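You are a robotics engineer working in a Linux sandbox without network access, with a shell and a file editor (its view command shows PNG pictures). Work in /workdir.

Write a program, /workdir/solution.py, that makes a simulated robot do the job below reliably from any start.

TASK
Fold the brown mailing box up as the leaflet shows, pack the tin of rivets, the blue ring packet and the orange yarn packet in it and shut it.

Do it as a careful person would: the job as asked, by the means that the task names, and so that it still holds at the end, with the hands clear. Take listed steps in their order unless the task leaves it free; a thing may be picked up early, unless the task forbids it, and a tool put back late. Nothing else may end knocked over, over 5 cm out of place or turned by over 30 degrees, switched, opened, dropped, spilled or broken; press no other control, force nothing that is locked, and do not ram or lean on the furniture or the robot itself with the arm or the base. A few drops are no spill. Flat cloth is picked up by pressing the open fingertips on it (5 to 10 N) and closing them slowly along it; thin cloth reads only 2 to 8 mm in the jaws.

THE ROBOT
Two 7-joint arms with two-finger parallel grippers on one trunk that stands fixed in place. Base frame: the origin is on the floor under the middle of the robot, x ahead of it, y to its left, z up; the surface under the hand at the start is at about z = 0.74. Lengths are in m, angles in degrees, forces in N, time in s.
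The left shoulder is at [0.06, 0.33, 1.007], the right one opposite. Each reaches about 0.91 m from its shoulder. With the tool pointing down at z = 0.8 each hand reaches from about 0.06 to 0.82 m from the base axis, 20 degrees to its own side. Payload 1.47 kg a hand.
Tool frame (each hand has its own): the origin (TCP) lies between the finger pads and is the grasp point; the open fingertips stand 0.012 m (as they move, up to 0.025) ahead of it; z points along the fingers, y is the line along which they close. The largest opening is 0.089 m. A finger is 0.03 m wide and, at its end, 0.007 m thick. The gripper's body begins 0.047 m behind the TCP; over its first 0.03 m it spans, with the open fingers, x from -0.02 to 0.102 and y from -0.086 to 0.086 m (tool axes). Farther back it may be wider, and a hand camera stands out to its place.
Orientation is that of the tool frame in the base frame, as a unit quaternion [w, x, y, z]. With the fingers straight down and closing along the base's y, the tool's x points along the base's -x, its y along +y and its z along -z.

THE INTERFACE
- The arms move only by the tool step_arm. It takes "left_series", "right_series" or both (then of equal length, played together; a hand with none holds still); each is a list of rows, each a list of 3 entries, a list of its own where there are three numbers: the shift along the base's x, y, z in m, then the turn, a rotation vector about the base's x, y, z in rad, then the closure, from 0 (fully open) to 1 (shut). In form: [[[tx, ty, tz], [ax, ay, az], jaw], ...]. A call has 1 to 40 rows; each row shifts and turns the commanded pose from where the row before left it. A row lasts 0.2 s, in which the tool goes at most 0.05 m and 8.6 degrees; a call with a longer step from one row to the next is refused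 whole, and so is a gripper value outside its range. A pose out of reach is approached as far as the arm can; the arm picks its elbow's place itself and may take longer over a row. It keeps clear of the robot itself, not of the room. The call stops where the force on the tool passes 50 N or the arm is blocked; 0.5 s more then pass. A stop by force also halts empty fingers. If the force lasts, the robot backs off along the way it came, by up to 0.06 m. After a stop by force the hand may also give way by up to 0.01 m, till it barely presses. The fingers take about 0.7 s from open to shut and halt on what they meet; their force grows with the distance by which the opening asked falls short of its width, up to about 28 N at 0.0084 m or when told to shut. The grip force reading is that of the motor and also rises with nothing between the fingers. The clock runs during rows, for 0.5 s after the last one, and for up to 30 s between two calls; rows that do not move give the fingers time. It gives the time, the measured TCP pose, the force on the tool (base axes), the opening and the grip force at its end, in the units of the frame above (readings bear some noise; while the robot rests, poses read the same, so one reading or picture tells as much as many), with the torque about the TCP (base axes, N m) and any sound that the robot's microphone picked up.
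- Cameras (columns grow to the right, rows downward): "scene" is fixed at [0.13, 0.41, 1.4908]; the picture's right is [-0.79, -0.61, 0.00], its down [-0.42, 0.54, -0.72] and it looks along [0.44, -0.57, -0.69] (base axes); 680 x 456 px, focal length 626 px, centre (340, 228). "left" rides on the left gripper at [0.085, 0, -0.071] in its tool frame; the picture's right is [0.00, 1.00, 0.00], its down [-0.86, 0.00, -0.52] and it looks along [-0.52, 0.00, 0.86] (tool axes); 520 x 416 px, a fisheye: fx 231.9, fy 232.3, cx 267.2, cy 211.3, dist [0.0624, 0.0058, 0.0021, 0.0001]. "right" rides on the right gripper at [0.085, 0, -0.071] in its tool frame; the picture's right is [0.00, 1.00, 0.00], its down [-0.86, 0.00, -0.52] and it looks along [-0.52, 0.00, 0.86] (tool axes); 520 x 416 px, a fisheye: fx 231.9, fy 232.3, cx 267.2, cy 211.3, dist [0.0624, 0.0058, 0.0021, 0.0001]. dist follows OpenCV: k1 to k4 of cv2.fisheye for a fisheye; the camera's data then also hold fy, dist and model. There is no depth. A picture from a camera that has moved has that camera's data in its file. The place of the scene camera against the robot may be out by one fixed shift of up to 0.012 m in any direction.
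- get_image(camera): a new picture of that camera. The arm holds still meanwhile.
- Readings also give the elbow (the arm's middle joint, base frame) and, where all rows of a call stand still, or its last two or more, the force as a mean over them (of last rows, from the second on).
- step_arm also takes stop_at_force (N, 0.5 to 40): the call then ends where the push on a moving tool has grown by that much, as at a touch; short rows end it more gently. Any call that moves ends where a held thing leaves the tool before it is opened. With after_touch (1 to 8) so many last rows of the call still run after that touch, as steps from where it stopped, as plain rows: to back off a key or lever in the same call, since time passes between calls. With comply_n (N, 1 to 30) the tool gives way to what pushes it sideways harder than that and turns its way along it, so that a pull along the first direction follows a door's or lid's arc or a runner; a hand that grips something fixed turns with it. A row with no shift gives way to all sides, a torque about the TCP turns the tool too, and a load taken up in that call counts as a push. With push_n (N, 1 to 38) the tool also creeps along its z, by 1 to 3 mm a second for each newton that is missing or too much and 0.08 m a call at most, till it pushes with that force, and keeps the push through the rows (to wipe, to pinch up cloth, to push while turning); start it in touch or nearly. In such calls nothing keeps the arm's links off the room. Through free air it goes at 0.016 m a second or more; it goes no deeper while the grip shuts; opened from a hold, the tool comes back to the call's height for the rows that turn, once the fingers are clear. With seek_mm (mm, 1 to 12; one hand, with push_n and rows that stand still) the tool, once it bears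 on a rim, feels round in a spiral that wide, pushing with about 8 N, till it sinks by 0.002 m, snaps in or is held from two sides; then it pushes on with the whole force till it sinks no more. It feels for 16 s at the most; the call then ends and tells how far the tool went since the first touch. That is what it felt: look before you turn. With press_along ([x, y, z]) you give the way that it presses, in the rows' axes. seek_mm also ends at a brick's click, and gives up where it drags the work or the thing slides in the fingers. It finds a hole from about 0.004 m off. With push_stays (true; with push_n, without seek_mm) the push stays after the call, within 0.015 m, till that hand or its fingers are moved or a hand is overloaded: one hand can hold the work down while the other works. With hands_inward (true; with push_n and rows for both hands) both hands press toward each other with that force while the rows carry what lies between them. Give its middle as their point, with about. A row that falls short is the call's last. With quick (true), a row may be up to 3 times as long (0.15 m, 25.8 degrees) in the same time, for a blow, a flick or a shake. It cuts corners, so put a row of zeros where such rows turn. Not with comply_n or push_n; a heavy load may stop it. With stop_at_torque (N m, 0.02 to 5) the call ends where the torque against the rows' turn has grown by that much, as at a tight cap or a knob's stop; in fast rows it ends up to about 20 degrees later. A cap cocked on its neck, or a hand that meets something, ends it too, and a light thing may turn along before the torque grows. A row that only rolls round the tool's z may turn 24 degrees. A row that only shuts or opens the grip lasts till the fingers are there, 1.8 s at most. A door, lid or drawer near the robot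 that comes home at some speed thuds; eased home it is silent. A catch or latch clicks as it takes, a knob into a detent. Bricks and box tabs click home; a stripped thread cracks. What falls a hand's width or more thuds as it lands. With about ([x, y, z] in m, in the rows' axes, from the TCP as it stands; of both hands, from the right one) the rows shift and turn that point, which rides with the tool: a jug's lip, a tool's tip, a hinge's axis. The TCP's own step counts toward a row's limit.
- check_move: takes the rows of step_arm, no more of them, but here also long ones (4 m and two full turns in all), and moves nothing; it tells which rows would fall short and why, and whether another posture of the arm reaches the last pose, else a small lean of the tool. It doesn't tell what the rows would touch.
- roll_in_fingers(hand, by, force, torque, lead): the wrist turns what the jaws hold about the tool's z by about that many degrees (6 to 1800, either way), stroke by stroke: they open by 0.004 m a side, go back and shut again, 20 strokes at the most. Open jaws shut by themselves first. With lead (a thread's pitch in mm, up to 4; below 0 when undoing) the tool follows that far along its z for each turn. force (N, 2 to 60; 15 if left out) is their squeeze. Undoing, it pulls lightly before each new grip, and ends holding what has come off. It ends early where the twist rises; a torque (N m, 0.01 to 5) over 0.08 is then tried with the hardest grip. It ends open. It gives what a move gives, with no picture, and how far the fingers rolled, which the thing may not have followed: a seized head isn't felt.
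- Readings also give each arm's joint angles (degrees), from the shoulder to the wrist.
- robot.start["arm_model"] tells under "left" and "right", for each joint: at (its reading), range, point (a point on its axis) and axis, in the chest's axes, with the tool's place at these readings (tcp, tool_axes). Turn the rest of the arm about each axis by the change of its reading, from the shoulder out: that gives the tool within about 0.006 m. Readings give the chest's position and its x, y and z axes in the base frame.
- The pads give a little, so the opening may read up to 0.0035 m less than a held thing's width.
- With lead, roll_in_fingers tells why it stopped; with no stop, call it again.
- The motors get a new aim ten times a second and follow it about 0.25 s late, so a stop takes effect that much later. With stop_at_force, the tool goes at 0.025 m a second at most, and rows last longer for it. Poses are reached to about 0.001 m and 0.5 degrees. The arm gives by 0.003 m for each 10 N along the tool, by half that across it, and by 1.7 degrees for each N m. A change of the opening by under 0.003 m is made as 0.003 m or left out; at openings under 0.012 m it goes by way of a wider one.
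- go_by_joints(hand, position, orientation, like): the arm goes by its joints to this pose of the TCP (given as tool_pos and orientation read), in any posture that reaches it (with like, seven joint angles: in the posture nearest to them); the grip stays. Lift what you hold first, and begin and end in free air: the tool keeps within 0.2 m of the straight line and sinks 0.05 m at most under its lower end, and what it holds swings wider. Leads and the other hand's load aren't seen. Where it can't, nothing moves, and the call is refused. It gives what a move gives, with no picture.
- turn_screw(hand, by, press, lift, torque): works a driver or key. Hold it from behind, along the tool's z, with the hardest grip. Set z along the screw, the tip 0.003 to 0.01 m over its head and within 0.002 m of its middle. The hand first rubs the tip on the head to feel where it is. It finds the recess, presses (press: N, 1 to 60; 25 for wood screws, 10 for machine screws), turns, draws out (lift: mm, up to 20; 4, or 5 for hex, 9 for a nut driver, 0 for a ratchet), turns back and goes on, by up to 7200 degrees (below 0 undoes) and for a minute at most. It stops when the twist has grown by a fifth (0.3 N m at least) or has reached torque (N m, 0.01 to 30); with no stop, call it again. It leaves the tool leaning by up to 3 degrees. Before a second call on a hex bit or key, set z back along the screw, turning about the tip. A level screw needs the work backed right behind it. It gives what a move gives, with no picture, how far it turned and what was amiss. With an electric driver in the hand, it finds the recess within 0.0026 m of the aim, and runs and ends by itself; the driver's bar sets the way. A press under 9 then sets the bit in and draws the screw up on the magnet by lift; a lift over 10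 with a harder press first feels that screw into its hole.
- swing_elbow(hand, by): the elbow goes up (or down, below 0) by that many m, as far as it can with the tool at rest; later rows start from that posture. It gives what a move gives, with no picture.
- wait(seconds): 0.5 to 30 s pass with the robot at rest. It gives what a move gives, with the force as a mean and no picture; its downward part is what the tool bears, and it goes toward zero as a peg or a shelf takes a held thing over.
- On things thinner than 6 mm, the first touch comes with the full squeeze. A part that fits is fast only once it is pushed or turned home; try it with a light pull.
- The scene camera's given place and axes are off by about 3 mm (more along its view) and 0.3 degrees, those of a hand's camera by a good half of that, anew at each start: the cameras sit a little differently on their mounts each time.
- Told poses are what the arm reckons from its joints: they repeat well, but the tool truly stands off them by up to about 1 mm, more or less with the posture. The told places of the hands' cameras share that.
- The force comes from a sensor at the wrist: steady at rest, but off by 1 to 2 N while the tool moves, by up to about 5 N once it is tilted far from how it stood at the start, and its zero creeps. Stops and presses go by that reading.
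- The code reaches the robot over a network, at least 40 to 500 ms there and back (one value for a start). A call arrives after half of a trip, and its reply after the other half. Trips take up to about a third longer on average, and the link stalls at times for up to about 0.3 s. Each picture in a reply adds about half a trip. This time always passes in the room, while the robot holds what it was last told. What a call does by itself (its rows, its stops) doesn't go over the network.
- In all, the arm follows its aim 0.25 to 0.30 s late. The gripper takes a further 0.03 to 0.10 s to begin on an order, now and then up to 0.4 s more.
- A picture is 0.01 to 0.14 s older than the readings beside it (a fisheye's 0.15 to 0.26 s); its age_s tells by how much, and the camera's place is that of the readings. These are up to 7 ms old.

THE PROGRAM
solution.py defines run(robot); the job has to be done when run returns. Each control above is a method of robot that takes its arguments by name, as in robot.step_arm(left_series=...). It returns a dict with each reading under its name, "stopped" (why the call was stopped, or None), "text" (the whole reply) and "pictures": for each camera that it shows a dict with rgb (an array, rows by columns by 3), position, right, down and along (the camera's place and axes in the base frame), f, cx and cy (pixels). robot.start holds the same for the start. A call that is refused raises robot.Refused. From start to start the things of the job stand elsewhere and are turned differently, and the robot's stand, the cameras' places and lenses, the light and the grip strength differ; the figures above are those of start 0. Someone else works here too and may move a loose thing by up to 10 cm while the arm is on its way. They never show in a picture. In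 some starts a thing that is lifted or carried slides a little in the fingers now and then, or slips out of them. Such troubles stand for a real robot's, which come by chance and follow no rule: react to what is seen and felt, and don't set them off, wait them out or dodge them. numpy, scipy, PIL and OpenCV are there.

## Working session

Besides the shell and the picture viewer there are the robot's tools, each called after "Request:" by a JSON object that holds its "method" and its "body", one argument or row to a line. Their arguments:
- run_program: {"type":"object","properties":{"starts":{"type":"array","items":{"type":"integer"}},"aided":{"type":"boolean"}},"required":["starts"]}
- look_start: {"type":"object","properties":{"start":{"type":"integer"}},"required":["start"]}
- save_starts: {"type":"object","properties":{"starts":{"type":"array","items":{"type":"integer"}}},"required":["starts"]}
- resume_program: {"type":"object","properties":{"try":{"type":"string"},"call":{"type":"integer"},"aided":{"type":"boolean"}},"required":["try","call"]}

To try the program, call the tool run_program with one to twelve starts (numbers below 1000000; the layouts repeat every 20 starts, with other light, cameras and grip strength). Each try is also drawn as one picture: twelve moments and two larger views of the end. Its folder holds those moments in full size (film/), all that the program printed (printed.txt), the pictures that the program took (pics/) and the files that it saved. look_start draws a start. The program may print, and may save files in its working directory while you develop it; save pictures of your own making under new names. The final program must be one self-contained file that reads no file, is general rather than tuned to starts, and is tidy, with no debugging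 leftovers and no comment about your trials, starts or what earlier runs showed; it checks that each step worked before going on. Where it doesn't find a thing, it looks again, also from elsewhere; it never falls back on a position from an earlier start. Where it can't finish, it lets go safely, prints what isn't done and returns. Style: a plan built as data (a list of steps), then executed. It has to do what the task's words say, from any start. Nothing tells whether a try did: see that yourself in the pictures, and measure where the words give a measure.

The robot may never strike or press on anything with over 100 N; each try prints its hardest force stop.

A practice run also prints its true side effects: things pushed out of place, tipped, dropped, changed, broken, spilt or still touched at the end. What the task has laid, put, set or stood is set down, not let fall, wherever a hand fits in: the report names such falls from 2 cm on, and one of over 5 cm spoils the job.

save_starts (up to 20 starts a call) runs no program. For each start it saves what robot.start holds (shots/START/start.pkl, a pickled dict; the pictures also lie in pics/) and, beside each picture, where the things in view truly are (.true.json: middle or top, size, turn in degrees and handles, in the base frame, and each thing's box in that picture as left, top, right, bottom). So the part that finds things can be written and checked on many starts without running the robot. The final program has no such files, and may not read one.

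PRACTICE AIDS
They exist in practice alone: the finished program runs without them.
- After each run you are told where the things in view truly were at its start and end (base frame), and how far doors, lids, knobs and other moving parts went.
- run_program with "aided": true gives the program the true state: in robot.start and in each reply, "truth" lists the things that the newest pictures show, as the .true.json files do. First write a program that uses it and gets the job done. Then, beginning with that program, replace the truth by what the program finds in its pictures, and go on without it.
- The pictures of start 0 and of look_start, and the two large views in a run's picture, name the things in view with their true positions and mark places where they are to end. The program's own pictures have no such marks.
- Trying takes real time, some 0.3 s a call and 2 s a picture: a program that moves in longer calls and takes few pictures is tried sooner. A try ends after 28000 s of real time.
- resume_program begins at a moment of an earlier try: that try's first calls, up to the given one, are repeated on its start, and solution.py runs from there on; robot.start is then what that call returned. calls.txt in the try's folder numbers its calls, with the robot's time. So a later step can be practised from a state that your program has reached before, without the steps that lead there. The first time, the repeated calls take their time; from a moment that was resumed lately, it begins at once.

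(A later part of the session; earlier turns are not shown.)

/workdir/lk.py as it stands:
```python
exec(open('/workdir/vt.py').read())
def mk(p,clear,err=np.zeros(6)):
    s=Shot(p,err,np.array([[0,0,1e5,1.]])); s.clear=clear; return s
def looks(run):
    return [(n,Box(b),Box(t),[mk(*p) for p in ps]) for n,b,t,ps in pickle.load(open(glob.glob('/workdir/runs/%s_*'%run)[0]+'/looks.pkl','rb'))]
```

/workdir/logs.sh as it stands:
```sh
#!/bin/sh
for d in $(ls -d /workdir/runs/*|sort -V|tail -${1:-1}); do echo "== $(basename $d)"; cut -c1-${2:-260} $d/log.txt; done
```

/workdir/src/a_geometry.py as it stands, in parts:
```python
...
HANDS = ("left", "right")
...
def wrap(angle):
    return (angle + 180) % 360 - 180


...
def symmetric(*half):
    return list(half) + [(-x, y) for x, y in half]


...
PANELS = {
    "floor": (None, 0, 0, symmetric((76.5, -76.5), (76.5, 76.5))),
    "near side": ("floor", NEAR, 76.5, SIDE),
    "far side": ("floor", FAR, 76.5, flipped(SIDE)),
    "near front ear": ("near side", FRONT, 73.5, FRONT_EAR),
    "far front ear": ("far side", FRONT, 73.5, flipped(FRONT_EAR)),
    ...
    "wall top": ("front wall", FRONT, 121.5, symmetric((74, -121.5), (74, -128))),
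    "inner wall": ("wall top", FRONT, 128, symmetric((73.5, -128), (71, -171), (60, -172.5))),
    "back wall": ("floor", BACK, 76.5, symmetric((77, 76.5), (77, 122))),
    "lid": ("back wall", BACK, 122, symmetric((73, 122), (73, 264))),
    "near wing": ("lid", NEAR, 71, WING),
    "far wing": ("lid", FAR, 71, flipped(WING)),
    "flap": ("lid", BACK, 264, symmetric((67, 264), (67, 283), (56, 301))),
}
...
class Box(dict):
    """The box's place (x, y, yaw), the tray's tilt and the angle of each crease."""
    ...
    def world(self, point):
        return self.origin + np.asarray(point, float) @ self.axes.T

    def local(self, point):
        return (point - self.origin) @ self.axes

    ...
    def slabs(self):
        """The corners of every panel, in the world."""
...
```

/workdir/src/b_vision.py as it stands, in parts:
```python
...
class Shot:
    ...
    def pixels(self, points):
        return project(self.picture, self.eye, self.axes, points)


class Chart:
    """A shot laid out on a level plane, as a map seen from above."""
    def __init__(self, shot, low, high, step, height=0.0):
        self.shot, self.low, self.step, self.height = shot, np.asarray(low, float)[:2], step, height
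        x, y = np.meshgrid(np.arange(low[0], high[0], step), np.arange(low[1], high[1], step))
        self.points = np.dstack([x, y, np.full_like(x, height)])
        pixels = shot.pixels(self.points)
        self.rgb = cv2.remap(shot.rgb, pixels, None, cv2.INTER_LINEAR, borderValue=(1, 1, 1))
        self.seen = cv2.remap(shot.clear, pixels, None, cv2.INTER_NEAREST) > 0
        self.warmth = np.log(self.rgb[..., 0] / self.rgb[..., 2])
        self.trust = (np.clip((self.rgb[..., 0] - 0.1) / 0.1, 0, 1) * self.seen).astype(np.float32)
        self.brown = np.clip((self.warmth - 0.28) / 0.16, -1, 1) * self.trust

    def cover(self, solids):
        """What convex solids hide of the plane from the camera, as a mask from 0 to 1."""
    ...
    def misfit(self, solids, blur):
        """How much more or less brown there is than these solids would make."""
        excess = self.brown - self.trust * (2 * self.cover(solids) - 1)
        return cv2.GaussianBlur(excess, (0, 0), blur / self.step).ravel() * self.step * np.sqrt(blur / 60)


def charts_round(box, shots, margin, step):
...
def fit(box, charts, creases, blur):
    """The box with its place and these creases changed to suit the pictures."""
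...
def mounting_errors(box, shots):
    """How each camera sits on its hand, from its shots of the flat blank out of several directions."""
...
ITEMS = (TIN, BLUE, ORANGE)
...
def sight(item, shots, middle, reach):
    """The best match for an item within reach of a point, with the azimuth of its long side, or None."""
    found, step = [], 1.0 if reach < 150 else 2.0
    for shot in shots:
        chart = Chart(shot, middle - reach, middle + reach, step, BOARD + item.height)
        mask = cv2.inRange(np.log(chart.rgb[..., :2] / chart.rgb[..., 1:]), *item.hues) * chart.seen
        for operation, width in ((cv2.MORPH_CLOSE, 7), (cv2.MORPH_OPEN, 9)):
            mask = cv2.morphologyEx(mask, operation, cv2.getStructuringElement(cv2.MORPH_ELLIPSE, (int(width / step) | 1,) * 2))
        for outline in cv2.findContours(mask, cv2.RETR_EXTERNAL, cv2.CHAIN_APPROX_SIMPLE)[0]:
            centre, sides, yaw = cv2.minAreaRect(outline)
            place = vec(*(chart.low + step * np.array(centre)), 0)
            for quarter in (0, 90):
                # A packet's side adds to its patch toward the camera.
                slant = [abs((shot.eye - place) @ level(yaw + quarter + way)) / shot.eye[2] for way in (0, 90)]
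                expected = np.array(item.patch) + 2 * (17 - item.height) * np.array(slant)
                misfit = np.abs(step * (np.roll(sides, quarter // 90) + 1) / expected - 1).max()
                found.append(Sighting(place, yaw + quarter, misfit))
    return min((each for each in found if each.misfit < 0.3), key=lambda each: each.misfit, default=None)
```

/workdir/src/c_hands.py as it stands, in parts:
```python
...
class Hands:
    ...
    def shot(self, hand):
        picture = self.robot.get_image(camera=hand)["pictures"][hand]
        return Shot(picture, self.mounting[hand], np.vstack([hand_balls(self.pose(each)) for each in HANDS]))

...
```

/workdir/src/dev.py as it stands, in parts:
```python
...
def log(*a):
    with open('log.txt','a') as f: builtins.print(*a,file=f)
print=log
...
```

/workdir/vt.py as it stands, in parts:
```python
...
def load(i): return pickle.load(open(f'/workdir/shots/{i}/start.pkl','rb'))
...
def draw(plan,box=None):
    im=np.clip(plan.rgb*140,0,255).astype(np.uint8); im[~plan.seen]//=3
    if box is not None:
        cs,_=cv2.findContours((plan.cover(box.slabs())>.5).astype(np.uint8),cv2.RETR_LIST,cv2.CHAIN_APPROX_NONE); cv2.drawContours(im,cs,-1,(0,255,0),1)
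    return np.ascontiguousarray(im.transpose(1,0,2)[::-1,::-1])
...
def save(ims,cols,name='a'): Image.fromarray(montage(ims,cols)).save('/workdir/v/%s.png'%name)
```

Request:
{"method": "run_program", "body": {
  "starts": [3,4,8,19],
  "aided": true
}}

```text
start 3: the program ran to its end; ended at 131 s after 98 calls; force stops 0; side effects: none; picture: runs/045_start3/film.png
truly, at the start (base frame, m): brown mailing box middle [0.424, -0.256, 0.741], turned -177.0 degrees; tin of rivets middle [0.501, 0.041, 0.754], turned -88.0 degrees; brown mailing box inside top [0.424, -0.258, 0.743], turned -177.0 degrees; blue ring packet middle [0.581, 0.045, 0.754], turned -88.0 degrees; orange yarn packet middle [0.659, 0.048, 0.754], turned -88.0 degrees; small picking board middle [0.581, 0.045, 0.743], turned -88.0 degrees; brown mailing box inner wall middle [0.416, -0.106, 0.741], turned to 0.0 degrees (shut 90.0, open 0.0); brown mailing box wall top middle [0.417, -0.131, 0.741], turned to -0.0 degrees (shut 90.0, open 0.0); red club t-shirt middle [0.511, 0.328, 0.77], its own corners (two of the hem, then the upper outer ends) [[0.477, 0.312, 0.747], [0.504, 0.31, 0.741], [0.569, 0.242, 0.741], [0.483, 0.428, 0.741]], the middle of its top edge [0.554, 0.354, 0.741], 21% lying open; brown mailing box left front ear middle [0.517, -0.15, 0.741], turned to -0.0 degrees (shut 90.0, open 0.0); brown mailing box front wall middle [0.418, -0.157, 0.741], turned to -0.0 degrees (shut 90.0, open 0.0); brown mailing box right side middle [0.325, -0.262, 0.741], turned to -0.0 degrees (shut 90.0, open 0.0); brown mailing box back wall middle [0.429, -0.356, 0.741], turned to -0.0 degrees (shut 90.0, open 0.0); brown mailing box right front ear middle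 [0.319, -0.16, 0.741], turned to -0.0 degrees (shut 90.0, open 0.0); brown mailing box right back ear middle [0.33, -0.36, 0.741], turned to 0.0 degrees (shut 90.0, open 0.0); brown mailing box left side middle [0.523, -0.251, 0.741], turned to -0.0 degrees (shut 90.0, open 0.0)
truly, at the end (base frame, m): brown mailing box middle [0.412, -0.229, 0.741], turned -179.0 degrees; tin of rivets middle [0.448, -0.253, 0.751], turned -179.0 degrees; brown mailing box inside top [0.412, -0.231, 0.743], turned -179.0 degrees; blue ring packet middle [0.581, 0.045, 0.754], turned -88.0 degrees; orange yarn packet middle [0.659, 0.048, 0.754], turned -88.0 degrees; red club t-shirt middle [0.511, 0.328, 0.77], its own corners (two of the hem, then the upper outer ends) [[0.477, 0.312, 0.747], [0.504, 0.31, 0.741], [0.569, 0.242, 0.741], [0.483, 0.428, 0.741]], the middle of its top edge [0.554, 0.354, 0.741], 21% lying open; brown mailing box left front ear middle [0.508, -0.125, 0.742], turned to 0.0 degrees (shut 90.0, open 0.0); brown mailing box left side middle [0.511, -0.227, 0.742], turned to 0.1 degrees (shut 90.0, open 0.0); brown mailing box wall top middle [0.409, -0.104, 0.742], turned to -0.0 degrees (shut 90.0, open 0.0); small picking board middle [0.581, 0.045, 0.743], turned -88.0 degrees; brown mailing box front wall middle [0.409, -0.13, 0.742], turned to 0.0 degrees (shut 90.0, open 0.0); brown mailing box inner wall middle [0.408, -0.079, 0.742], turned to -0.0 degrees (shut 90.0, open 0.0); box folding leaflet middle [0.772, -0.328, 0.873], turned -98.0 degrees; brown mailing box left back ear middle [0.513, -0.325, 0.742], turned to 0.2 degrees (shut 90.0, open 0.0); brown mailing box right front ear middle [0.31, -0.13, 0.742], turned to 0.0 degrees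 (shut 90.0, open 0.0); brown mailing box back wall middle [0.414, -0.328, 0.742], turned to 0.0 degrees (shut 90.0, open 0.0)
truly, parts that move: brown mailing box inner wall turns from 90 (shut) to 0 (open) degrees: 0 at the start, 0 to 0 on the way, -0 at the end; brown mailing box wall top turns from 90 (shut) to 0 (open) degrees: -0 at the start, -0 to -0 on the way, -0 at the end; brown mailing box left front ear turns from 90 (shut) to 0 (open) degrees: -0 at the start, -0 to -0 on the way, 0 at the end; brown mailing box front wall turns from 90 (shut) to 0 (open) degrees: -0 at the start, -0 to -0 on the way, 0 at the end; brown mailing box right side turns from 90 (shut) to 0 (open) degrees: -0 at the start, -0 to 0.3 on the way, 0.3 at the end; brown mailing box back wall turns from 90 (shut) to 0 (open) degrees: -0 at the start, -0 to -0 on the way, 0 at the end; brown mailing box right front ear turns from 90 (shut) to 0 (open) degrees: -0 at the start, -0 to -0 on the way, 0 at the end; brown mailing box right back ear turns from 90 (shut) to 0 (open) degrees: 0 at the start, 0 to 0.2 on the way, 0.2 at the end

start 4: the program ran to its end; ended at 27 s after 14 calls; force stops 0; side effects: none; picture: runs/045_start4/film.png
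truly, at the start (base frame, m): brown mailing box middle [0.665, -0.262, 0.741], turned -173.0 degrees; tin of rivets middle [0.517, 0.032, 0.754], turned -40.0 degrees; brown mailing box inside top [0.665, -0.263, 0.743], turned -173.0 degrees; blue ring packet middle [0.569, 0.093, 0.754], turned -40.0 degrees; orange yarn packet middle [0.619, 0.153, 0.754], turned -40.0 degrees; small picking board middle [0.569, 0.093, 0.743], turned -40.0 degrees; brown mailing box right front ear middle [0.553, -0.174, 0.741], turned to -0.0 degrees (shut 90.0, open 0.0); brown mailing box right side middle [0.566, -0.275, 0.741], turned to -0.0 degrees (shut 90.0, open 0.0); brown mailing box right back ear middle [0.579, -0.372, 0.741], turned to 0.0 degrees (shut 90.0, open 0.0); brown mailing box front wall middle [0.652, -0.163, 0.741], turned to -0.0 degrees (shut 90.0, open 0.0); brown mailing box inner wall middle [0.645, -0.112, 0.741], turned to 0.0 degrees (shut 90.0, open 0.0); brown mailing box wall top middle [0.648, -0.138, 0.741], turned to -0.0 degrees (shut 90.0, open 0.0); red club t-shirt middle [0.661, 0.428, 0.77], its own corners (two of the hem, then the upper outer ends) [[0.627, 0.413, 0.747], [0.654, 0.41, 0.741], [0.719, 0.342, 0.741], [0.633, 0.528, 0.741]], the middle of its top edge [0.703, 0.454, 0.741], 21% lying open; brown mailing box right lid wing middle [0.602, -0.468, 0.741], turned to 0.0 degrees (shut 90.0, open 0.0); brown mailing box back wall middle [0.677, -0.36, 0.741], turned to -0.0 degrees (shut 90.0, open 0.0)
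truly, at the end (base frame, m): brown mailing box middle [0.665, -0.262, 0.741], turned -173.0 degrees; tin of rivets middle [0.517, 0.032, 0.754], turned -40.0 degrees; brown mailing box inside top [0.665, -0.263, 0.743], turned -173.0 degrees; blue ring packet middle [0.569, 0.093, 0.754], turned -40.0 degrees; orange yarn packet middle [0.619, 0.153, 0.754], turned -40.0 degrees; brown mailing box lid middle [0.69, -0.453, 0.741], turned to 0.0 degrees (shut 90.0, open 0.0); brown mailing box front wall middle [0.652, -0.163, 0.741], turned to -0.0 degrees (shut 90.0, open 0.0); brown mailing box wall top middle [0.648, -0.138, 0.741], turned to -0.0 degrees (shut 90.0, open 0.0); brown mailing box back wall middle [0.677, -0.36, 0.741], turned to -0.0 degrees (shut 90.0, open 0.0); brown mailing box left lid wing middle [0.778, -0.445, 0.741], turned to 0.0 degrees (shut 90.0, open 0.0); brown mailing box inner wall middle [0.645, -0.112, 0.741], turned to 0.0 degrees (shut 90.0, open 0.0); brown mailing box left side middle [0.763, -0.249, 0.741], turned to -0.0 degrees (shut 90.0, open 0.0); brown mailing box left front ear middle [0.75, -0.148, 0.741], turned to -0.0 degrees (shut 90.0, open 0.0); brown mailing box right lid wing middle [0.602, -0.468, 0.741], turned to 0.0 degrees (shut 90.0, open 0.0); brown mailing box right side middle [0.566, -0.275, 0.741], turned to -0.0 degrees (shut 90.0, open 0.0); brown mailing box lid flap middle [0.701, -0.542, 0.741], turned to 0.0 degrees (shut 90.0, open 0.0)
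truly, parts that move: brown mailing box right front ear turns from 90 (shut) to 0 (open) degrees: -0 at the start, -0 to -0 on the way, -0 at the end; brown mailing box right side turns from 90 (shut) to 0 (open) degrees: -0 at the start, -0 to -0 on the way, -0 at the end; brown mailing box right back ear turns from 90 (shut) to 0 (open) degrees: 0 at the start, 0 to 0 on the way, 0 at the end; brown mailing box front wall turns from 90 (shut) to 0 (open) degrees: -0 at the start, -0 to -0 on the way, -0 at the end; brown mailing box inner wall turns from 90 (shut) to 0 (open) degrees: 0 at the start, 0 to 0 on the way, 0 at the end; brown mailing box wall top turns from 90 (shut) to 0 (open) degrees: -0 at the start, -0 to -0 on the way, -0 at the end; brown mailing box right lid wing turns from 90 (shut) to 0 (open) degrees: 0 at the start, 0 to 0 on the way, 0 at the end; brown mailing box back wall turns from 90 (shut) to 0 (open) degrees: -0 at the start, -0 to -0 on the way, -0 at the end

start 8: the program ran to its end; ended at 25 s after 14 calls; force stops 0; side effects: none; picture: runs/045_start8/film.png
truly, at the start (base frame, m): brown mailing box middle [0.619, -0.349, 0.741], turned -176.0 degrees; tin of rivets middle [0.646, 0.077, 0.754], turned 95.0 degrees; brown mailing box inside top [0.619, -0.351, 0.743], turned -176.0 degrees; blue ring packet middle [0.567, 0.071, 0.754], turned 95.0 degrees; orange yarn packet middle [0.489, 0.064, 0.754], turned 95.0 degrees; brown mailing box right front ear middle [0.513, -0.254, 0.741], turned to -0.0 degrees (shut 90.0, open 0.0); small picking board middle [0.567, 0.071, 0.743], turned 95.0 degrees; brown mailing box right side middle [0.52, -0.356, 0.741], turned to -0.0 degrees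 (shut 90.0, open 0.0); brown mailing box right back ear middle [0.527, -0.454, 0.741], turned to 0.0 degrees (shut 90.0, open 0.0); brown mailing box front wall middle [0.612, -0.25, 0.741], turned to -0.0 degrees (shut 90.0, open 0.0); brown mailing box wall top middle [0.611, -0.224, 0.741], turned to -0.0 degrees (shut 90.0, open 0.0); brown mailing box inner wall middle [0.609, -0.199, 0.741], turned to 0.0 degrees (shut 90.0, open 0.0); brown mailing box back wall middle [0.625, -0.448, 0.741], turned to -0.0 degrees (shut 90.0, open 0.0); red club t-shirt middle [0.611, 0.328, 0.77], its own corners (two of the hem, then the upper outer ends) [[0.577, 0.312, 0.747], [0.604, 0.31, 0.741], [0.669, 0.242, 0.741], [0.583, 0.428, 0.741]], the middle of its top edge [0.654, 0.354, 0.741], 21% lying open; brown mailing box right lid wing middle [0.543, -0.551, 0.741], turned to 0.0 degrees (shut 90.0, open 0.0); brown mailing box left front ear middle [0.711, -0.241, 0.741], turned to -0.0 degrees (shut 90.0, open 0.0)
truly, at the end (base frame, m): brown mailing box middle [0.619, -0.349, 0.741], turned -176.0 degrees; tin of rivets middle [0.646, 0.077, 0.754], turned 95.0 degrees; brown mailing box inside top [0.619, -0.351, 0.743], turned -176.0 degrees; blue ring packet middle [0.567, 0.071, 0.754], turned 95.0 degrees; orange yarn packet middle [0.489, 0.064, 0.754], turned 95.0 degrees; brown mailing box front wall middle [0.612, -0.25, 0.741], turned to -0.0 degrees (shut 90.0, open 0.0); brown mailing box lid middle [0.632, -0.542, 0.741], turned to 0.0 degrees (shut 90.0, open 0.0); brown mailing box wall top middle [0.611, -0.224, 0.741], turned to -0.0 degrees (shut 90.0, open 0.0); brown mailing box left lid wing middle [0.721, -0.539, 0.741], turned to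 0.0 degrees (shut 90.0, open 0.0); brown mailing box back wall middle [0.625, -0.448, 0.741], turned to -0.0 degrees (shut 90.0, open 0.0); brown mailing box inner wall middle [0.609, -0.199, 0.741], turned to 0.0 degrees (shut 90.0, open 0.0); brown mailing box left front ear middle [0.711, -0.241, 0.741], turned to -0.0 degrees (shut 90.0, open 0.0); brown mailing box right front ear middle [0.513, -0.254, 0.741], turned to -0.0 degrees (shut 90.0, open 0.0); brown mailing box left side middle [0.718, -0.343, 0.741], turned to -0.0 degrees (shut 90.0, open 0.0); brown mailing box right lid wing middle [0.543, -0.551, 0.741], turned to 0.0 degrees (shut 90.0, open 0.0); brown mailing box lid flap middle [0.637, -0.631, 0.741], turned to 0.0 degrees (shut 90.0, open 0.0)
truly, parts that move: brown mailing box right front ear turns from 90 (shut) to 0 (open) degrees: -0 at the start, -0 to -0 on the way, -0 at the end; brown mailing box right side turns from 90 (shut) to 0 (open) degrees: -0 at the start, -0 to -0 on the way, -0 at the end; brown mailing box right back ear turns from 90 (shut) to 0 (open) degrees: 0 at the start, 0 to 0 on the way, 0 at the end; brown mailing box front wall turns from 90 (shut) to 0 (open) degrees: -0 at the start, -0 to -0 on the way, -0 at the end; brown mailing box wall top turns from 90 (shut) to 0 (open) degrees: -0 at the start, -0 to -0 on the way, -0 at the end; brown mailing box inner wall turns from 90 (shut) to 0 (open) degrees: 0 at the start, 0 to 0 on the way, 0 at the end; brown mailing box back wall turns from 90 (shut) to 0 (open) degrees: -0 at the start, -0 to -0 on the way, -0 at the end; brown mailing box right lid wing turns from 90 (shut) to 0 (open) degrees: 0 at the start, 0 to 0 on the way, 0 at the end

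start 19: the program ran to its end; ended at 154 s after 98 calls; force stops 0; side effects: none; picture: runs/045_start19/film.png
truly, at the start (base frame, m): brown mailing box middle [0.511, -0.177, 0.741], turned -179.0 degrees; tin of rivets middle [0.555, 0.134, 0.754], turned -97.0 degrees; brown mailing box inside top [0.511, -0.179, 0.743], turned -179.0 degrees; blue ring packet middle [0.634, 0.124, 0.754], turned -97.0 degrees; orange yarn packet middle [0.712, 0.114, 0.754], turned -97.0 degrees; brown mailing box right side middle [0.412, -0.178, 0.741], turned to -0.0 degrees (shut 90.0, open 0.0); small picking board middle [0.634, 0.124, 0.743], turned -97.0 degrees; brown mailing box right front ear middle [0.411, -0.077, 0.741], turned to -0.0 degrees (shut 90.0, open 0.0); brown mailing box front wall middle [0.51, -0.078, 0.741], turned to -0.0 degrees (shut 90.0, open 0.0); brown mailing box wall top middle [0.51, -0.052, 0.741], turned to -0.0 degrees (shut 90.0, open 0.0); brown mailing box right back ear middle [0.413, -0.277, 0.741], turned to 0.0 degrees (shut 90.0, open 0.0); brown mailing box inner wall middle [0.51, -0.027, 0.741], turned to 0.0 degrees (shut 90.0, open 0.0); brown mailing box back wall middle [0.512, -0.277, 0.741], turned to -0.0 degrees (shut 90.0, open 0.0); brown mailing box left side middle [0.61, -0.177, 0.741], turned to -0.0 degrees (shut 90.0, open 0.0); red club t-shirt middle [0.611, 0.478, 0.77], its own corners (two of the hem, then the upper outer ends) [[0.577, 0.462, 0.747], [0.604, 0.46, 0.741], [0.669, 0.392, 0.741], [0.583, 0.578, 0.741]], the middle of its top edge [0.653, 0.504, 0.741], 21% lying open; brown mailing box left front ear middle [0.609, -0.075, 0.741], turned to -0.0 degrees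 (shut 90.0, open 0.0)
truly, at the end (base frame, m): brown mailing box middle [0.506, -0.134, 0.741], turned -180.0 degrees; tin of rivets middle [0.541, -0.158, 0.751], turned 179.0 degrees; brown mailing box inside top [0.506, -0.136, 0.743], turned -180.0 degrees; blue ring packet middle [0.634, 0.124, 0.754], turned -97.0 degrees; orange yarn packet middle [0.712, 0.114, 0.754], turned -97.0 degrees; brown mailing box left side middle [0.606, -0.134, 0.742], turned to 0.1 degrees (shut 90.0, open 0.0); brown mailing box front wall middle [0.506, -0.035, 0.742], turned to 0.0 degrees (shut 90.0, open 0.0); brown mailing box left front ear middle [0.605, -0.032, 0.742], turned to 0.0 degrees (shut 90.0, open 0.0); red club t-shirt middle [0.611, 0.478, 0.77], its own corners (two of the hem, then the upper outer ends) [[0.577, 0.462, 0.747], [0.604, 0.46, 0.741], [0.669, 0.392, 0.741], [0.583, 0.578, 0.741]], the middle of its top edge [0.653, 0.504, 0.741], 21% lying open; brown mailing box wall top middle [0.506, -0.009, 0.742], turned to -0.0 degrees (shut 90.0, open 0.0); brown mailing box inner wall middle [0.506, 0.017, 0.742], turned to -0.0 degrees (shut 90.0, open 0.0); brown mailing box back wall middle [0.507, -0.233, 0.742], turned to 0.0 degrees (shut 90.0, open 0.0); brown mailing box left back ear middle [0.606, -0.233, 0.742], turned to 0.1 degrees (shut 90.0, open 0.0); brown mailing box right side middle [0.407, -0.134, 0.742], turned to 0.1 degrees (shut 90.0, open 0.0); brown mailing box right front ear middle [0.407, -0.033, 0.742], turned to 0.0 degrees (shut 90.0, open 0.0); brown mailing box right back ear middle [0.408, -0.233, 0.742], turned to 0.1 degrees (shut 90.0, open 0.0)
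truly, parts that move: brown mailing box right side turns from 90 (shut) to 0 (open) degrees: -0 at the start, -0 to 0.1 on the way, 0.1 at the end; brown mailing box right front ear turns from 90 (shut) to 0 (open) degrees: -0 at the start, -0 to -0 on the way, 0 at the end; brown mailing box front wall turns from 90 (shut) to 0 (open) degrees: -0 at the start, -0 to -0 on the way, 0 at the end; brown mailing box wall top turns from 90 (shut) to 0 (open) degrees: -0 at the start, -0 to -0 on the way, -0 at the end; brown mailing box right back ear turns from 90 (shut) to 0 (open) degrees: 0 at the start, 0 to 0.1 on the way, 0.1 at the end; brown mailing box inner wall turns from 90 (shut) to 0 (open) degrees: 0 at the start, 0 to 0 on the way, -0 at the end; brown mailing box back wall turns from 90 (shut) to 0 (open) degrees: -0 at the start, -0 to -0 on the way, 0 at the end; brown mailing box left side turns from 90 (shut) to 0 (open) degrees: -0 at the start, -0 to 0.1 on the way, 0.1 at the end
```

```bash
cd /workdir; ./logs.sh 4 220; ls -d --full-time runs/04[5-9]*/solution.py runs/04[5-9]*/log.txt | cut -c30-
```

```text
== 045_start3
0 find the blank @0 t13 [426 -257 183] ag[0.91] cl236 F1/0 j4 121/120 j5 3/27 j6 62/63 j7 166/141 | err[ 1.5 -1.2] 0.1 
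1 ank within reach @8 t34 [414 -231 181] ag[0.92] cl70 F5/9 j4 69/127 j5 24/6 j6 38/23 j7 54/17 | err[ 1.5 -2.4] -0.0 
   mount {'left': [2.89, 0.79, 0.26, -0.24, -0.6, 0.02], 'right': [-0.88, 1.06, -8.42, -0.06, 0.19, 0.42]} 3s
2 rate the cameras @19 t54 [413 -231 181] ag[1.0] cl114 F1/0 j4 98/138 j5 8/11 j6 69/67 j7 144/85 | err[ 0.5 -1.5] 0.1 
      see tin  420 [504.  40.] y90 m0.06 err[-3.  1.] z14 y92 t0
      see tin  140 [504.  40.] y90 m0.06 err[-3.   1.5] z14 y92 t0
      see tin  140 [504.  39.] y3 m0.02 err[-3.4  2.4] z14 y92 t0
      see tin  420 [ 449. -255.] y90 m0.12 err[-1.  2.] z11 y1 t0
3 he tin of rivets @35 t84 [413 -230 181] ag[1.0] cl-2 F1/1 j4 23/138 j5 19/4 j6 38/67 j7 128/1 | err[ 0.7 -1.3] 0.1 
      see blue 420 none
      see blue 420 none
      see blue 420 none
      see blue 420 none
Could not pack the blue ring packet: the blue ring packet is not to be seen
      see blue 420 none
      see blue 420 none
      see blue 420 none
      see blue 420 none
Could not pack the blue ring packet: the blue ring packet is not to be seen
      see blue 420 none
      see blue 420 none
      see blue 420 none
      see blue 420 none
Could not pack the blue ring packet: the blue ring packet is not to be seen
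4 blue ring packet @54 t131 [412 -230 181] ag[0.99, 1.0] cl146 F1/1 j4 98/101 j5 6/7 j6 61/63 j7 56/30 | err[ 0.5 -1.2] 0.1 
GAVE UP
== 045_start4
0 find the blank @0 t14 [668 -262 188] ag[0.99] cl274 F0/1 j4 121/120 j5 10/20 j6 63/62 j7 158/148 | err[ 3.1 -0.5] -0.7 
    @10 ['left hand out of reach, approached as far as the arm can: row 12 (row 12: the arm is stretched; short by 0.01 m and 1.0 degrees)']
Could not bring the blank within reach: a pose was out of reach
    @12 ['left hand out of reach, approached as far as the arm can: row 1 (row 1: the arm is stretched; short by 0.007 m and 4.0 degrees)']
Could not bring the blank within reach: a pose was out of reach
    @14 ['left hand out of reach, approached as far as the arm can: row 1 (row 1: the arm is stretched; short by 0.006 m and 4.0 degrees)']
Could not bring the blank within reach: a pose was out of reach
1 ank within reach @8 t26 [668 -262 188] ag[] cl114 F1/1 j4 16/67 j5 20/5 j6 58/62 j7 16/16 | err[ 3.1 -0.5] -0.5 
GAVE UP
== 045_start8
0 find the blank @0 t15 [623 -346 184] ag[0.99] cl281 F1/0 j4 121/120 j5 3/26 j6 63/62 j7 166/152 | err[4.3 2.4] -0.1 
    @10 ['left hand out of reach, approached as far as the arm can: row 13 (row 13: the arm is stretched; short by 0.028 m and 3.0 degrees)']
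Could not bring the blank within reach: a pose was out of reach
    @12 ['left hand out of reach, approached as far as the arm can: row 1 (row 1: the arm is stretched; short by 0.008 m and 6.0 degrees)']
Could not bring the blank within reach: a pose was out of reach
    @14 ['left hand out of reach, approached as far as the arm can: row 1 (row 1: the arm is stretched; short by 0.007 m and 5.0 degrees)']
Could not bring the blank within reach: a pose was out of reach
1 ank within reach @8 t24 [623 -346 184] ag[] cl123 F1/0 j4 23/73 j5 21/8 j6 53/62 j7 16/17 | err[4.3 2.4] -0.1 
GAVE UP
== 045_start19
0 find the blank @0 t14 [512 -177 181] ag[0.97] cl244 F1/1 j4 120/116 j5 27/25 j6 63/63 j7 140/144 | err[ 1.2 -0.4] 0.2 
1 ank within reach @8 t38 [507 -134 180] ag[0.97] cl82 F6/10 j4 70/121 j5 18/4 j6 37/29 j7 39/17 | err[ 1.2 -0.4] -0.1 
   mount {'left': [2.18, 0.89, -1.14, 0.14, -0.49, 0.23], 'right': [0.7, 1.07, -6.4, -0.24, 0.08, 0.68]} 3s
2 rate the cameras @19 t63 [507 -135 180] ag[1.0] cl114 F0/0 j4 97/120 j5 6/1 j6 69/65 j7 128/100 | err[ 1.3 -1.4] 0.4 
      see tin  420 [558. 134.] y81 m0.11 err[-3.3  0.2] z14 y83 t0
      see tin  140 [558. 132.] y83 m0.06 err[-2.8  1.8] z14 y83 t0
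      see tin  140 [558. 131.] y83 m0.02 err[-2.8  2.6] z14 y83 t0
      see tin  420 [ 543. -159.] y90 m0.12 err[-2.  1.] z11 y179 t0
3 he tin of rivets @35 t98 [507 -135 180] ag[1.0] cl-6 F1/1 j4 42/120 j5 16/0 j6 38/65 j7 105/10 | err[ 1.3 -1.1] 0.4 
      see blue 420 none
      see blue 420 none
      see blue 420 none
      see blue 420 none
Could not pack the blue ring packet: the blue ring packet is not to be seen
      see blue 420 none
      see blue 420 none
      see blue 420 none
      see blue 420 none
Could not pack the blue ring packet: the blue ring packet is not to be seen
      see blue 420 none
      see blue 420 none
      see blue 420 none
      see blue 420 none
Could not pack the blue ring packet: the blue ring packet is not to be seen
4 blue ring packet @54 t153 [507 -135 180] ag[1.0, 1.0] cl146 F0/1 j4 97/101 j5 5/7 j6 61/62 j7 39/30 | err[ 1.4 -1.3] 0.4 
GAVE UP
5 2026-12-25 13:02:41.602219030 +0000 runs/045_start19/log.txt
5 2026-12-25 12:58:28.321639184 +0000 runs/045_start19/solution.py
0 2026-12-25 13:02:28.457537584 +0000 runs/045_start3/log.txt
5 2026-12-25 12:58:27.983932717 +0000 runs/045_start3/solution.py
8 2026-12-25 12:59:12.371898528 +0000 runs/045_start4/log.txt
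5 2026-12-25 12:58:28.528711018 +0000 runs/045_start4/solution.py
4 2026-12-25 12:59:09.492875154 +0000 runs/045_start8/log.txt
5 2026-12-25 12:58:28.595565782 +0000 runs/045_start8/solution.py
```

```bash
cd /workdir && cat > t6.py <<'E'
exec(open('/workdir/lk.py').read())
def sights(run):
    out=[]
    for n,name,mid,reach,t,ps in pickle.load(open(f'/workdir/runs/{run}/sights.pkl','rb')):
        shots=[]
        for p,c,eye,axes in ps:
            s=mk(p,np.unpackbits(c).reshape(416,520)); s.eye,s.axes=eye,axes; shots.append(s)
        out.append((n,name,mid,reach,t,shots))
    return out
if __name__=='__main__':
    S=sights('045_start3'); ims=[]
    for k in (1,2,5):
        n,name,mid,reach,t,shots=S[k]; ims.append(shots[0].picture['rgb'])
    for k in (1,2,5):
        n,name,mid,reach,t,shots=S[k]
        c=Chart(shots[0],(440,-60),(700,150),.5,15); hue=np.log(c.rgb[...,:2]/c.rgb[...,1:]); im=draw(c)
        m=sum(cv2.inRange(hue,*it.hues)//255*v for it,v in zip(ITEMS,(80,160,250)))
        im2=np.dstack([m.T[::-1,::-1]]*3); ims.append(cv2.resize(np.hstack([im,im2]),None,fx=.62,fy=.62))
        print(np.median(hue[190:230,260:300].reshape(-1,2),0))
    save(ims,3)
E
python t6.py
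```

```text
[-0.25 -0.29]
[-0.29 -0.31]
[-0.21 -0.24]
```

View /workdir/v/a.png

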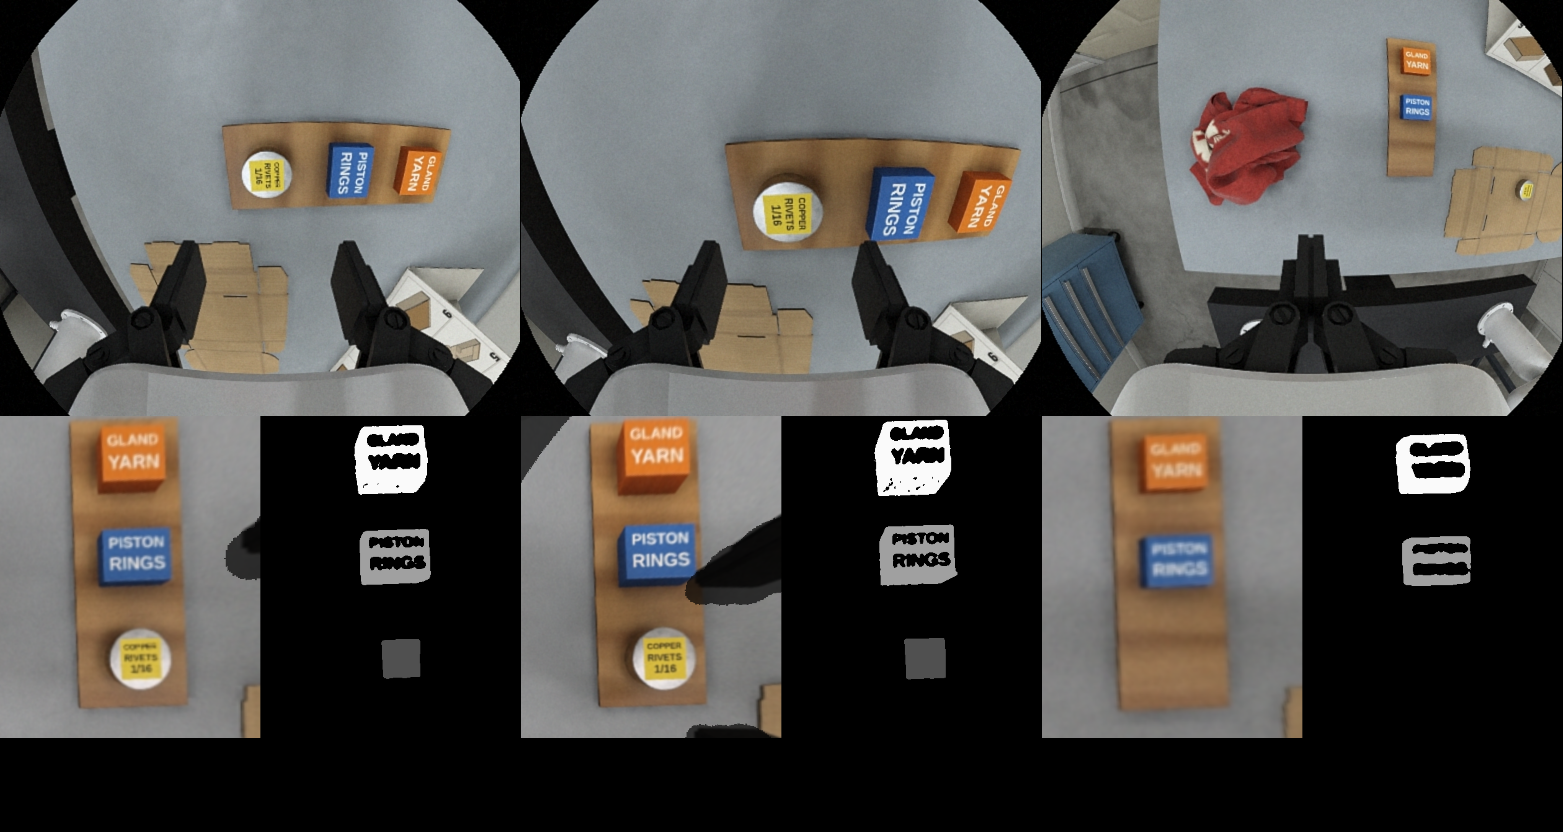

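```bash
cd /workdir && sed -i 's/((cv2.MORPH_CLOSE, 7), (cv2.MORPH_OPEN, 9))/((cv2.MORPH_OPEN, 2), (cv2.MORPH_CLOSE, 17), (cv2.MORPH_OPEN, 9))/' src/b_vision.py && cat > t7.py <<'E'
exec(open('/workdir/lk.py').read())
def cal(run):
    b,t,v=pickle.load(open(f'/workdir/runs/{run}/calib.pkl','rb'))
    return Box(b),Box(t),{h:[mk(p,c) for p,c in v[h]] for h in v}
if __name__=='__main__':
  ims=[]
  for run in ('044_start6','045_start3','045_start19'):
    b,t,sh=cal(run); t=Box(x=t['x'],y=t['y'],yaw=t['yaw'])
    print(run,'true',t)
    for h in HANDS:
        for s in sh[h]:
            ch=charts_round(t,[s],25,1.0); f=fit(t,ch,(),4); f=fit(f,ch,(),2)
            d=f.origin-t.origin
            print('  ',h,'eye',np.round(t.local(s.eye)),'shift in cam axes',np.round(d@s.axes,1),'world',np.round(d[:2],1),'yaw %.2f'%wrap(f['yaw']-t['yaw']))
            if run=='045_start3':
                c=charts_round(f,[s],25,1.0)[0]; ex=c.brown-c.trust*(2*c.cover(f.slabs())-1)
                im=np.clip(128+64*ex,0,255).astype(np.uint8); ims.append(np.dstack([im]*3))
  save(ims,6)
E
python t7.py
```

```text
044_start6 true {'x': np.float64(456.0), 'y': np.float64(-42.0), 'yaw': np.float64(-177.00343399701046)}
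   left eye [  10. -228.  315.] shift in cam axes [-4.4 -1.3 -0.8] world [-4.5  1.2] yaw 0.02
   left eye [  8. -58. 315.] shift in cam axes [-3.4 -0.  -0. ] world [3.4 0.2] yaw 0.20
   left eye [ -76. -144.  314.] shift in cam axes [-6.5  0.2  0.1] world [-0.6  6.5] yaw 0.31
   right eye [ 10.  31. 315.] shift in cam axes [-0.2 -3.4 -2. ] world [-0.5  3.9] yaw 0.10
   right eye [  7. 201. 315.] shift in cam axes [-0.5 -1.  -0.6] world [ 0.5 -1.1] yaw 0.21
   right eye [-77. 115. 315.] shift in cam axes [-0.8 -1.8 -1.1] world [2.1 0.9] yaw 0.17
045_start3 true {'x': np.float64(412.0), 'y': np.float64(-229.0), 'yaw': np.float64(-178.75120613049125)}
   left eye [   8. -222.  315.] shift in cam axes [1.1 0.2 0.1] world [ 1.1 -0.2] yaw -0.09
   left eye [  8. -51. 315.] shift in cam axes [-1.  -3.3 -2. ] world [ 1.1 -3.8] yaw 0.20
   left eye [ -77. -136.  315.] shift in cam axes [ 5.  -3.2 -1.9] world [ 3.8 -4.9] yaw 0.19
   right eye [  9.  38. 315.] shift in cam axes [-1.2 -1.2 -0.7] world [-1.3  1.3] yaw 0.10
   right eye [  9. 208. 314.] shift in cam axes [0.  1.8 1.1] world [-0.   2.1] yaw 0.28
   right eye [-75. 123. 314.] shift in cam axes [-0.4  1.3  0.8] world [-1.5  0.3] yaw 0.19
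045_start19 true {'x': np.float64(506.0), 'y': np.float64(-134.0), 'yaw': np.float64(-180.0)}
   left eye [   8. -225.  315.] shift in cam axes [2.1 2.6 1.6] world [ 2.1 -3. ] yaw -0.12
   left eye [  8. -55. 315.] shift in cam axes [-2.3 -1.5 -0.9] world [ 2.3 -1.7] yaw -0.01
   left eye [ -77. -140.  315.] shift in cam axes [ 2.9 -1.5 -0.9] world [ 1.7 -2.9] yaw 0.05
   right eye [  9.  34. 314.] shift in cam axes [-2.7 -2.5 -1.5] world [-2.6  2.9] yaw 0.14
   right eye [  9. 205. 314.] shift in cam axes [-1.5  0.1  0.1] world [1.5 0.1] yaw 0.26
   right eye [-77. 120. 314.] shift in cam axes [-1.9 -0.4 -0.3] world [0.5 1.9] yaw 0.17
```

View /workdir/v/a.png

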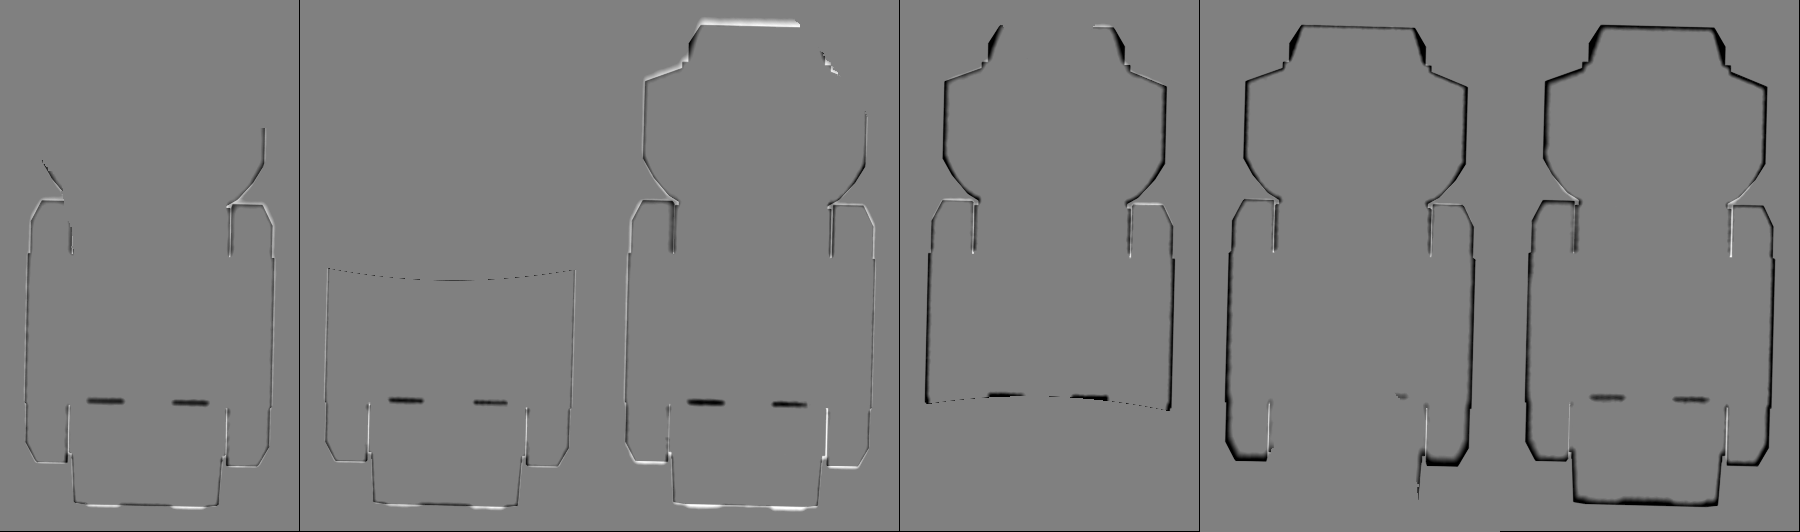

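```bash
cd /workdir && cat > t8.py <<'E'
exec(open('/workdir/lk.py').read())
def cal(run):
    b,t,v=pickle.load(open(f'/workdir/runs/{run}/calib.pkl','rb'))
    return Box(b),Box(t),{h:[mk(p,c) for p,c in v[h]] for h in v}
b,t,sh=cal('045_start19'); t=Box(x=t['x'],y=t['y'],yaw=t['yaw'])
s=sh['right'][1]; ch=charts_round(t,[s],25,1.0); f=fit(t,ch,(),4); f=fit(f,ch,(),2)
X,Y=np.meshgrid(np.arange(-125,125,.25),np.arange(320,230,-.25)); P=f.world(np.dstack([X,Y,0*X+3]))
im=cv2.remap(s.picture['rgb'],s.pixels(P),None,cv2.INTER_CUBIC)
for n in ('flap','lid','near wing','far wing'):
    o=np.array(PANELS[n][3]); cv2.polylines(im,[cv2.convexHull(np.column_stack([(o[:,0]+125)*4,(320-o[:,1])*4]).astype(np.int32))],True,(0,255,0),1)
save([im],1)
E
python t8.py
```

```text
(no output)
```

View /workdir/v/a.png

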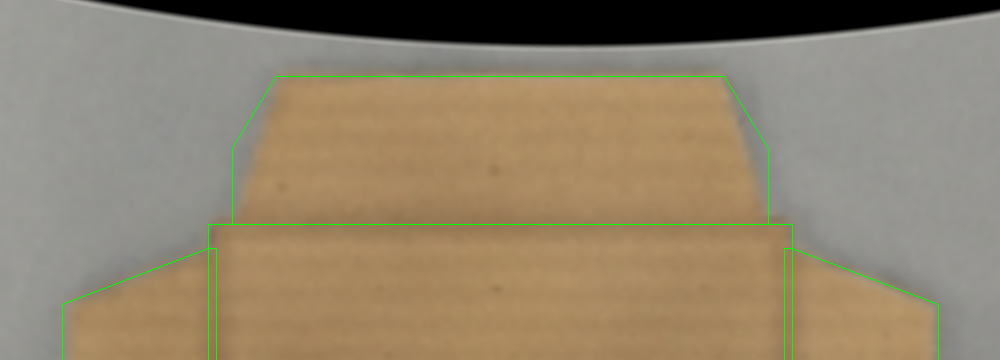

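```bash
cd /workdir && python - <<'E'
p='src/a_geometry.py'; s=open(p).read()
s=s.replace('symmetric((67, 264), (67, 283), (56, 301))','symmetric((67, 264), (56.5, 302))').replace('symmetric((73, 122), (73, 264))','symmetric((73, 122), (73, 265.5))')
s=s.replace('(71, -171), (60, -172.5))','(71, -171), (60, -173))')
open(p,'w').write(s)
p='src/b_vision.py'; s=open(p).read()
s=s.replace('''        self.brown = np.clip((self.warmth - 0.28) / 0.16, -1, 1) * self.trust
''','''        self.brown = np.clip((self.warmth - 0.28) / 0.16, -1, 1) * self.trust
        self.detail = ((shot.eye[2] - height) ** 2 / ((self.points - shot.eye) ** 2).sum(2)).astype(np.float32)
''').replace("excess = self.brown - self.trust * (2 * self.cover(solids) - 1)","excess = (self.brown - self.trust * (2 * self.cover(solids) - 1)) * self.detail")
open(p,'w').write(s)
E
cat > t9.py <<'E'
exec(open('/workdir/t6.py').read().split("if __name__")[0])
exec(open('/workdir/t7.py').read().split("if __name__")[0].split('\n',1)[1])
import sys
def rawlooks(run): return [(n,Box(b),Box(t),ps) for n,b,t,ps in pickle.load(open(f'/workdir/runs/{run}/looks.pkl','rb'))]
for run in sys.argv[1:]:
    b,t,sh=cal(run); e=mounting_errors(b,sh); print(run,{h:np.round(v,2).tolist() for h,v in e.items()})
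    out=[]
    for n,b,t,ps in rawlooks(run)[1:12]:
        if not t: continue
        s=[mk(p,c,e[h]) for (p,c,_),h in zip(ps,HANDS)]; cr=[k for k in PANELS if b[k] and b[k]!=90][:2]
        f=fit(b,charts_round(b,s,20,1.2),cr,2); out.append('%s%.1f'%(np.round(f.local(t.origin)[:2],1),wrap(t['yaw']-f['yaw'])))
    print('   ',*out)
    if run[:3]!='044':
      for n,name,mid,reach,t,shots in sights(run):
        it=[i for i in ITEMS if i.name==name][0]
        if not t or n>62: continue
        ss=[mk(s.picture,s.clear,e[h]) for s,h in zip(shots,HANDS)]; r=sight(it,ss,mid,reach)
        print('    ',name[:4],reach,r and (np.array(t['centre'][:2])*1000-r.place[:2],round(wrap(2*(t['yaw']-r.yaw))/2),round(r.misfit,2)))
E
python t9.py 044_start6 045_start3 045_start19
```

```text
044_start6 {'left': [2.49, 0.98, -4.78, -0.09, 0.21, -0.05], 'right': [-0.08, 1.31, -3.13, -0.24, 0.12, -0.06]}
    [0.7 0.2]0.2 [1.3 0.9]-0.3 [0.9 0.1]0.1 [0.1 0.6]-0.3 [0.3 0.5]-0.3 [1.  0.7]0.2 [0.7 0.6]0.2 [1.3 1.2]0.2 [ 0.6 -0.2]0.3 [1.2 0.3]0.2 [ 1.6 -0.3]-0.1
045_start3 {'left': [1.46, 1.3, -0.31, -0.14, -0.41, 0.08], 'right': [0.18, 1.18, -8.54, -0.01, 0.04, 0.39]}
    [ 0.8 -1.6]0.2 [ 0.7 -1.5]0.2 [ 0.9 -1.4]0.1 [ 1.  -1.4]0.1 [ 0.6 -1. ]0.2
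     tin  420 (array([-3.,  0.]), 2, np.float64(0.12))
     tin  140 (array([-2.5,  1.5]), 2, np.float64(0.06))
     tin  140 (array([-2.5,  2.5]), 2, np.float64(0.03))
     tin  420 (array([-2.,  2.]), -89, np.float64(0.12))
     blue 420 (array([0., 1.]), 2, np.float64(0.29))
     blue 420 (array([-2.,  4.]), 2, np.float64(0.05))
     blue 420 (array([-3.,  4.]), 2, np.float64(0.04))
045_start19 {'left': [1.77, 0.67, -2.16, 0.08, -0.41, 0.19], 'right': [1.6, 1.56, -6.47, -0.14, -0.02, 0.58]}
    [ 1.5 -1.1]0.4 [ 1.5 -1.3]0.4 [ 1.4 -1.1]0.4 [ 1.5 -1.4]0.4 [ 1.6 -1.1]0.4
     tin  420 (array([-3.58, -0.06]), 1, np.float64(0.1))
     tin  140 (array([-2.61,  1.75]), 0, np.float64(0.05))
     tin  140 (array([-2.63,  2.55]), 1, np.float64(0.01))
     tin  420 (array([-2.,  3.]), 89, np.float64(0.12))
     blue 420 (array([-5.46,  0.31]), 0, np.float64(0.03))
     blue 420 (array([-4.45,  3.43]), 0, np.float64(0.04))
     blue 420 (array([-5.14,  1.02]), 1, np.float64(0.04))
```

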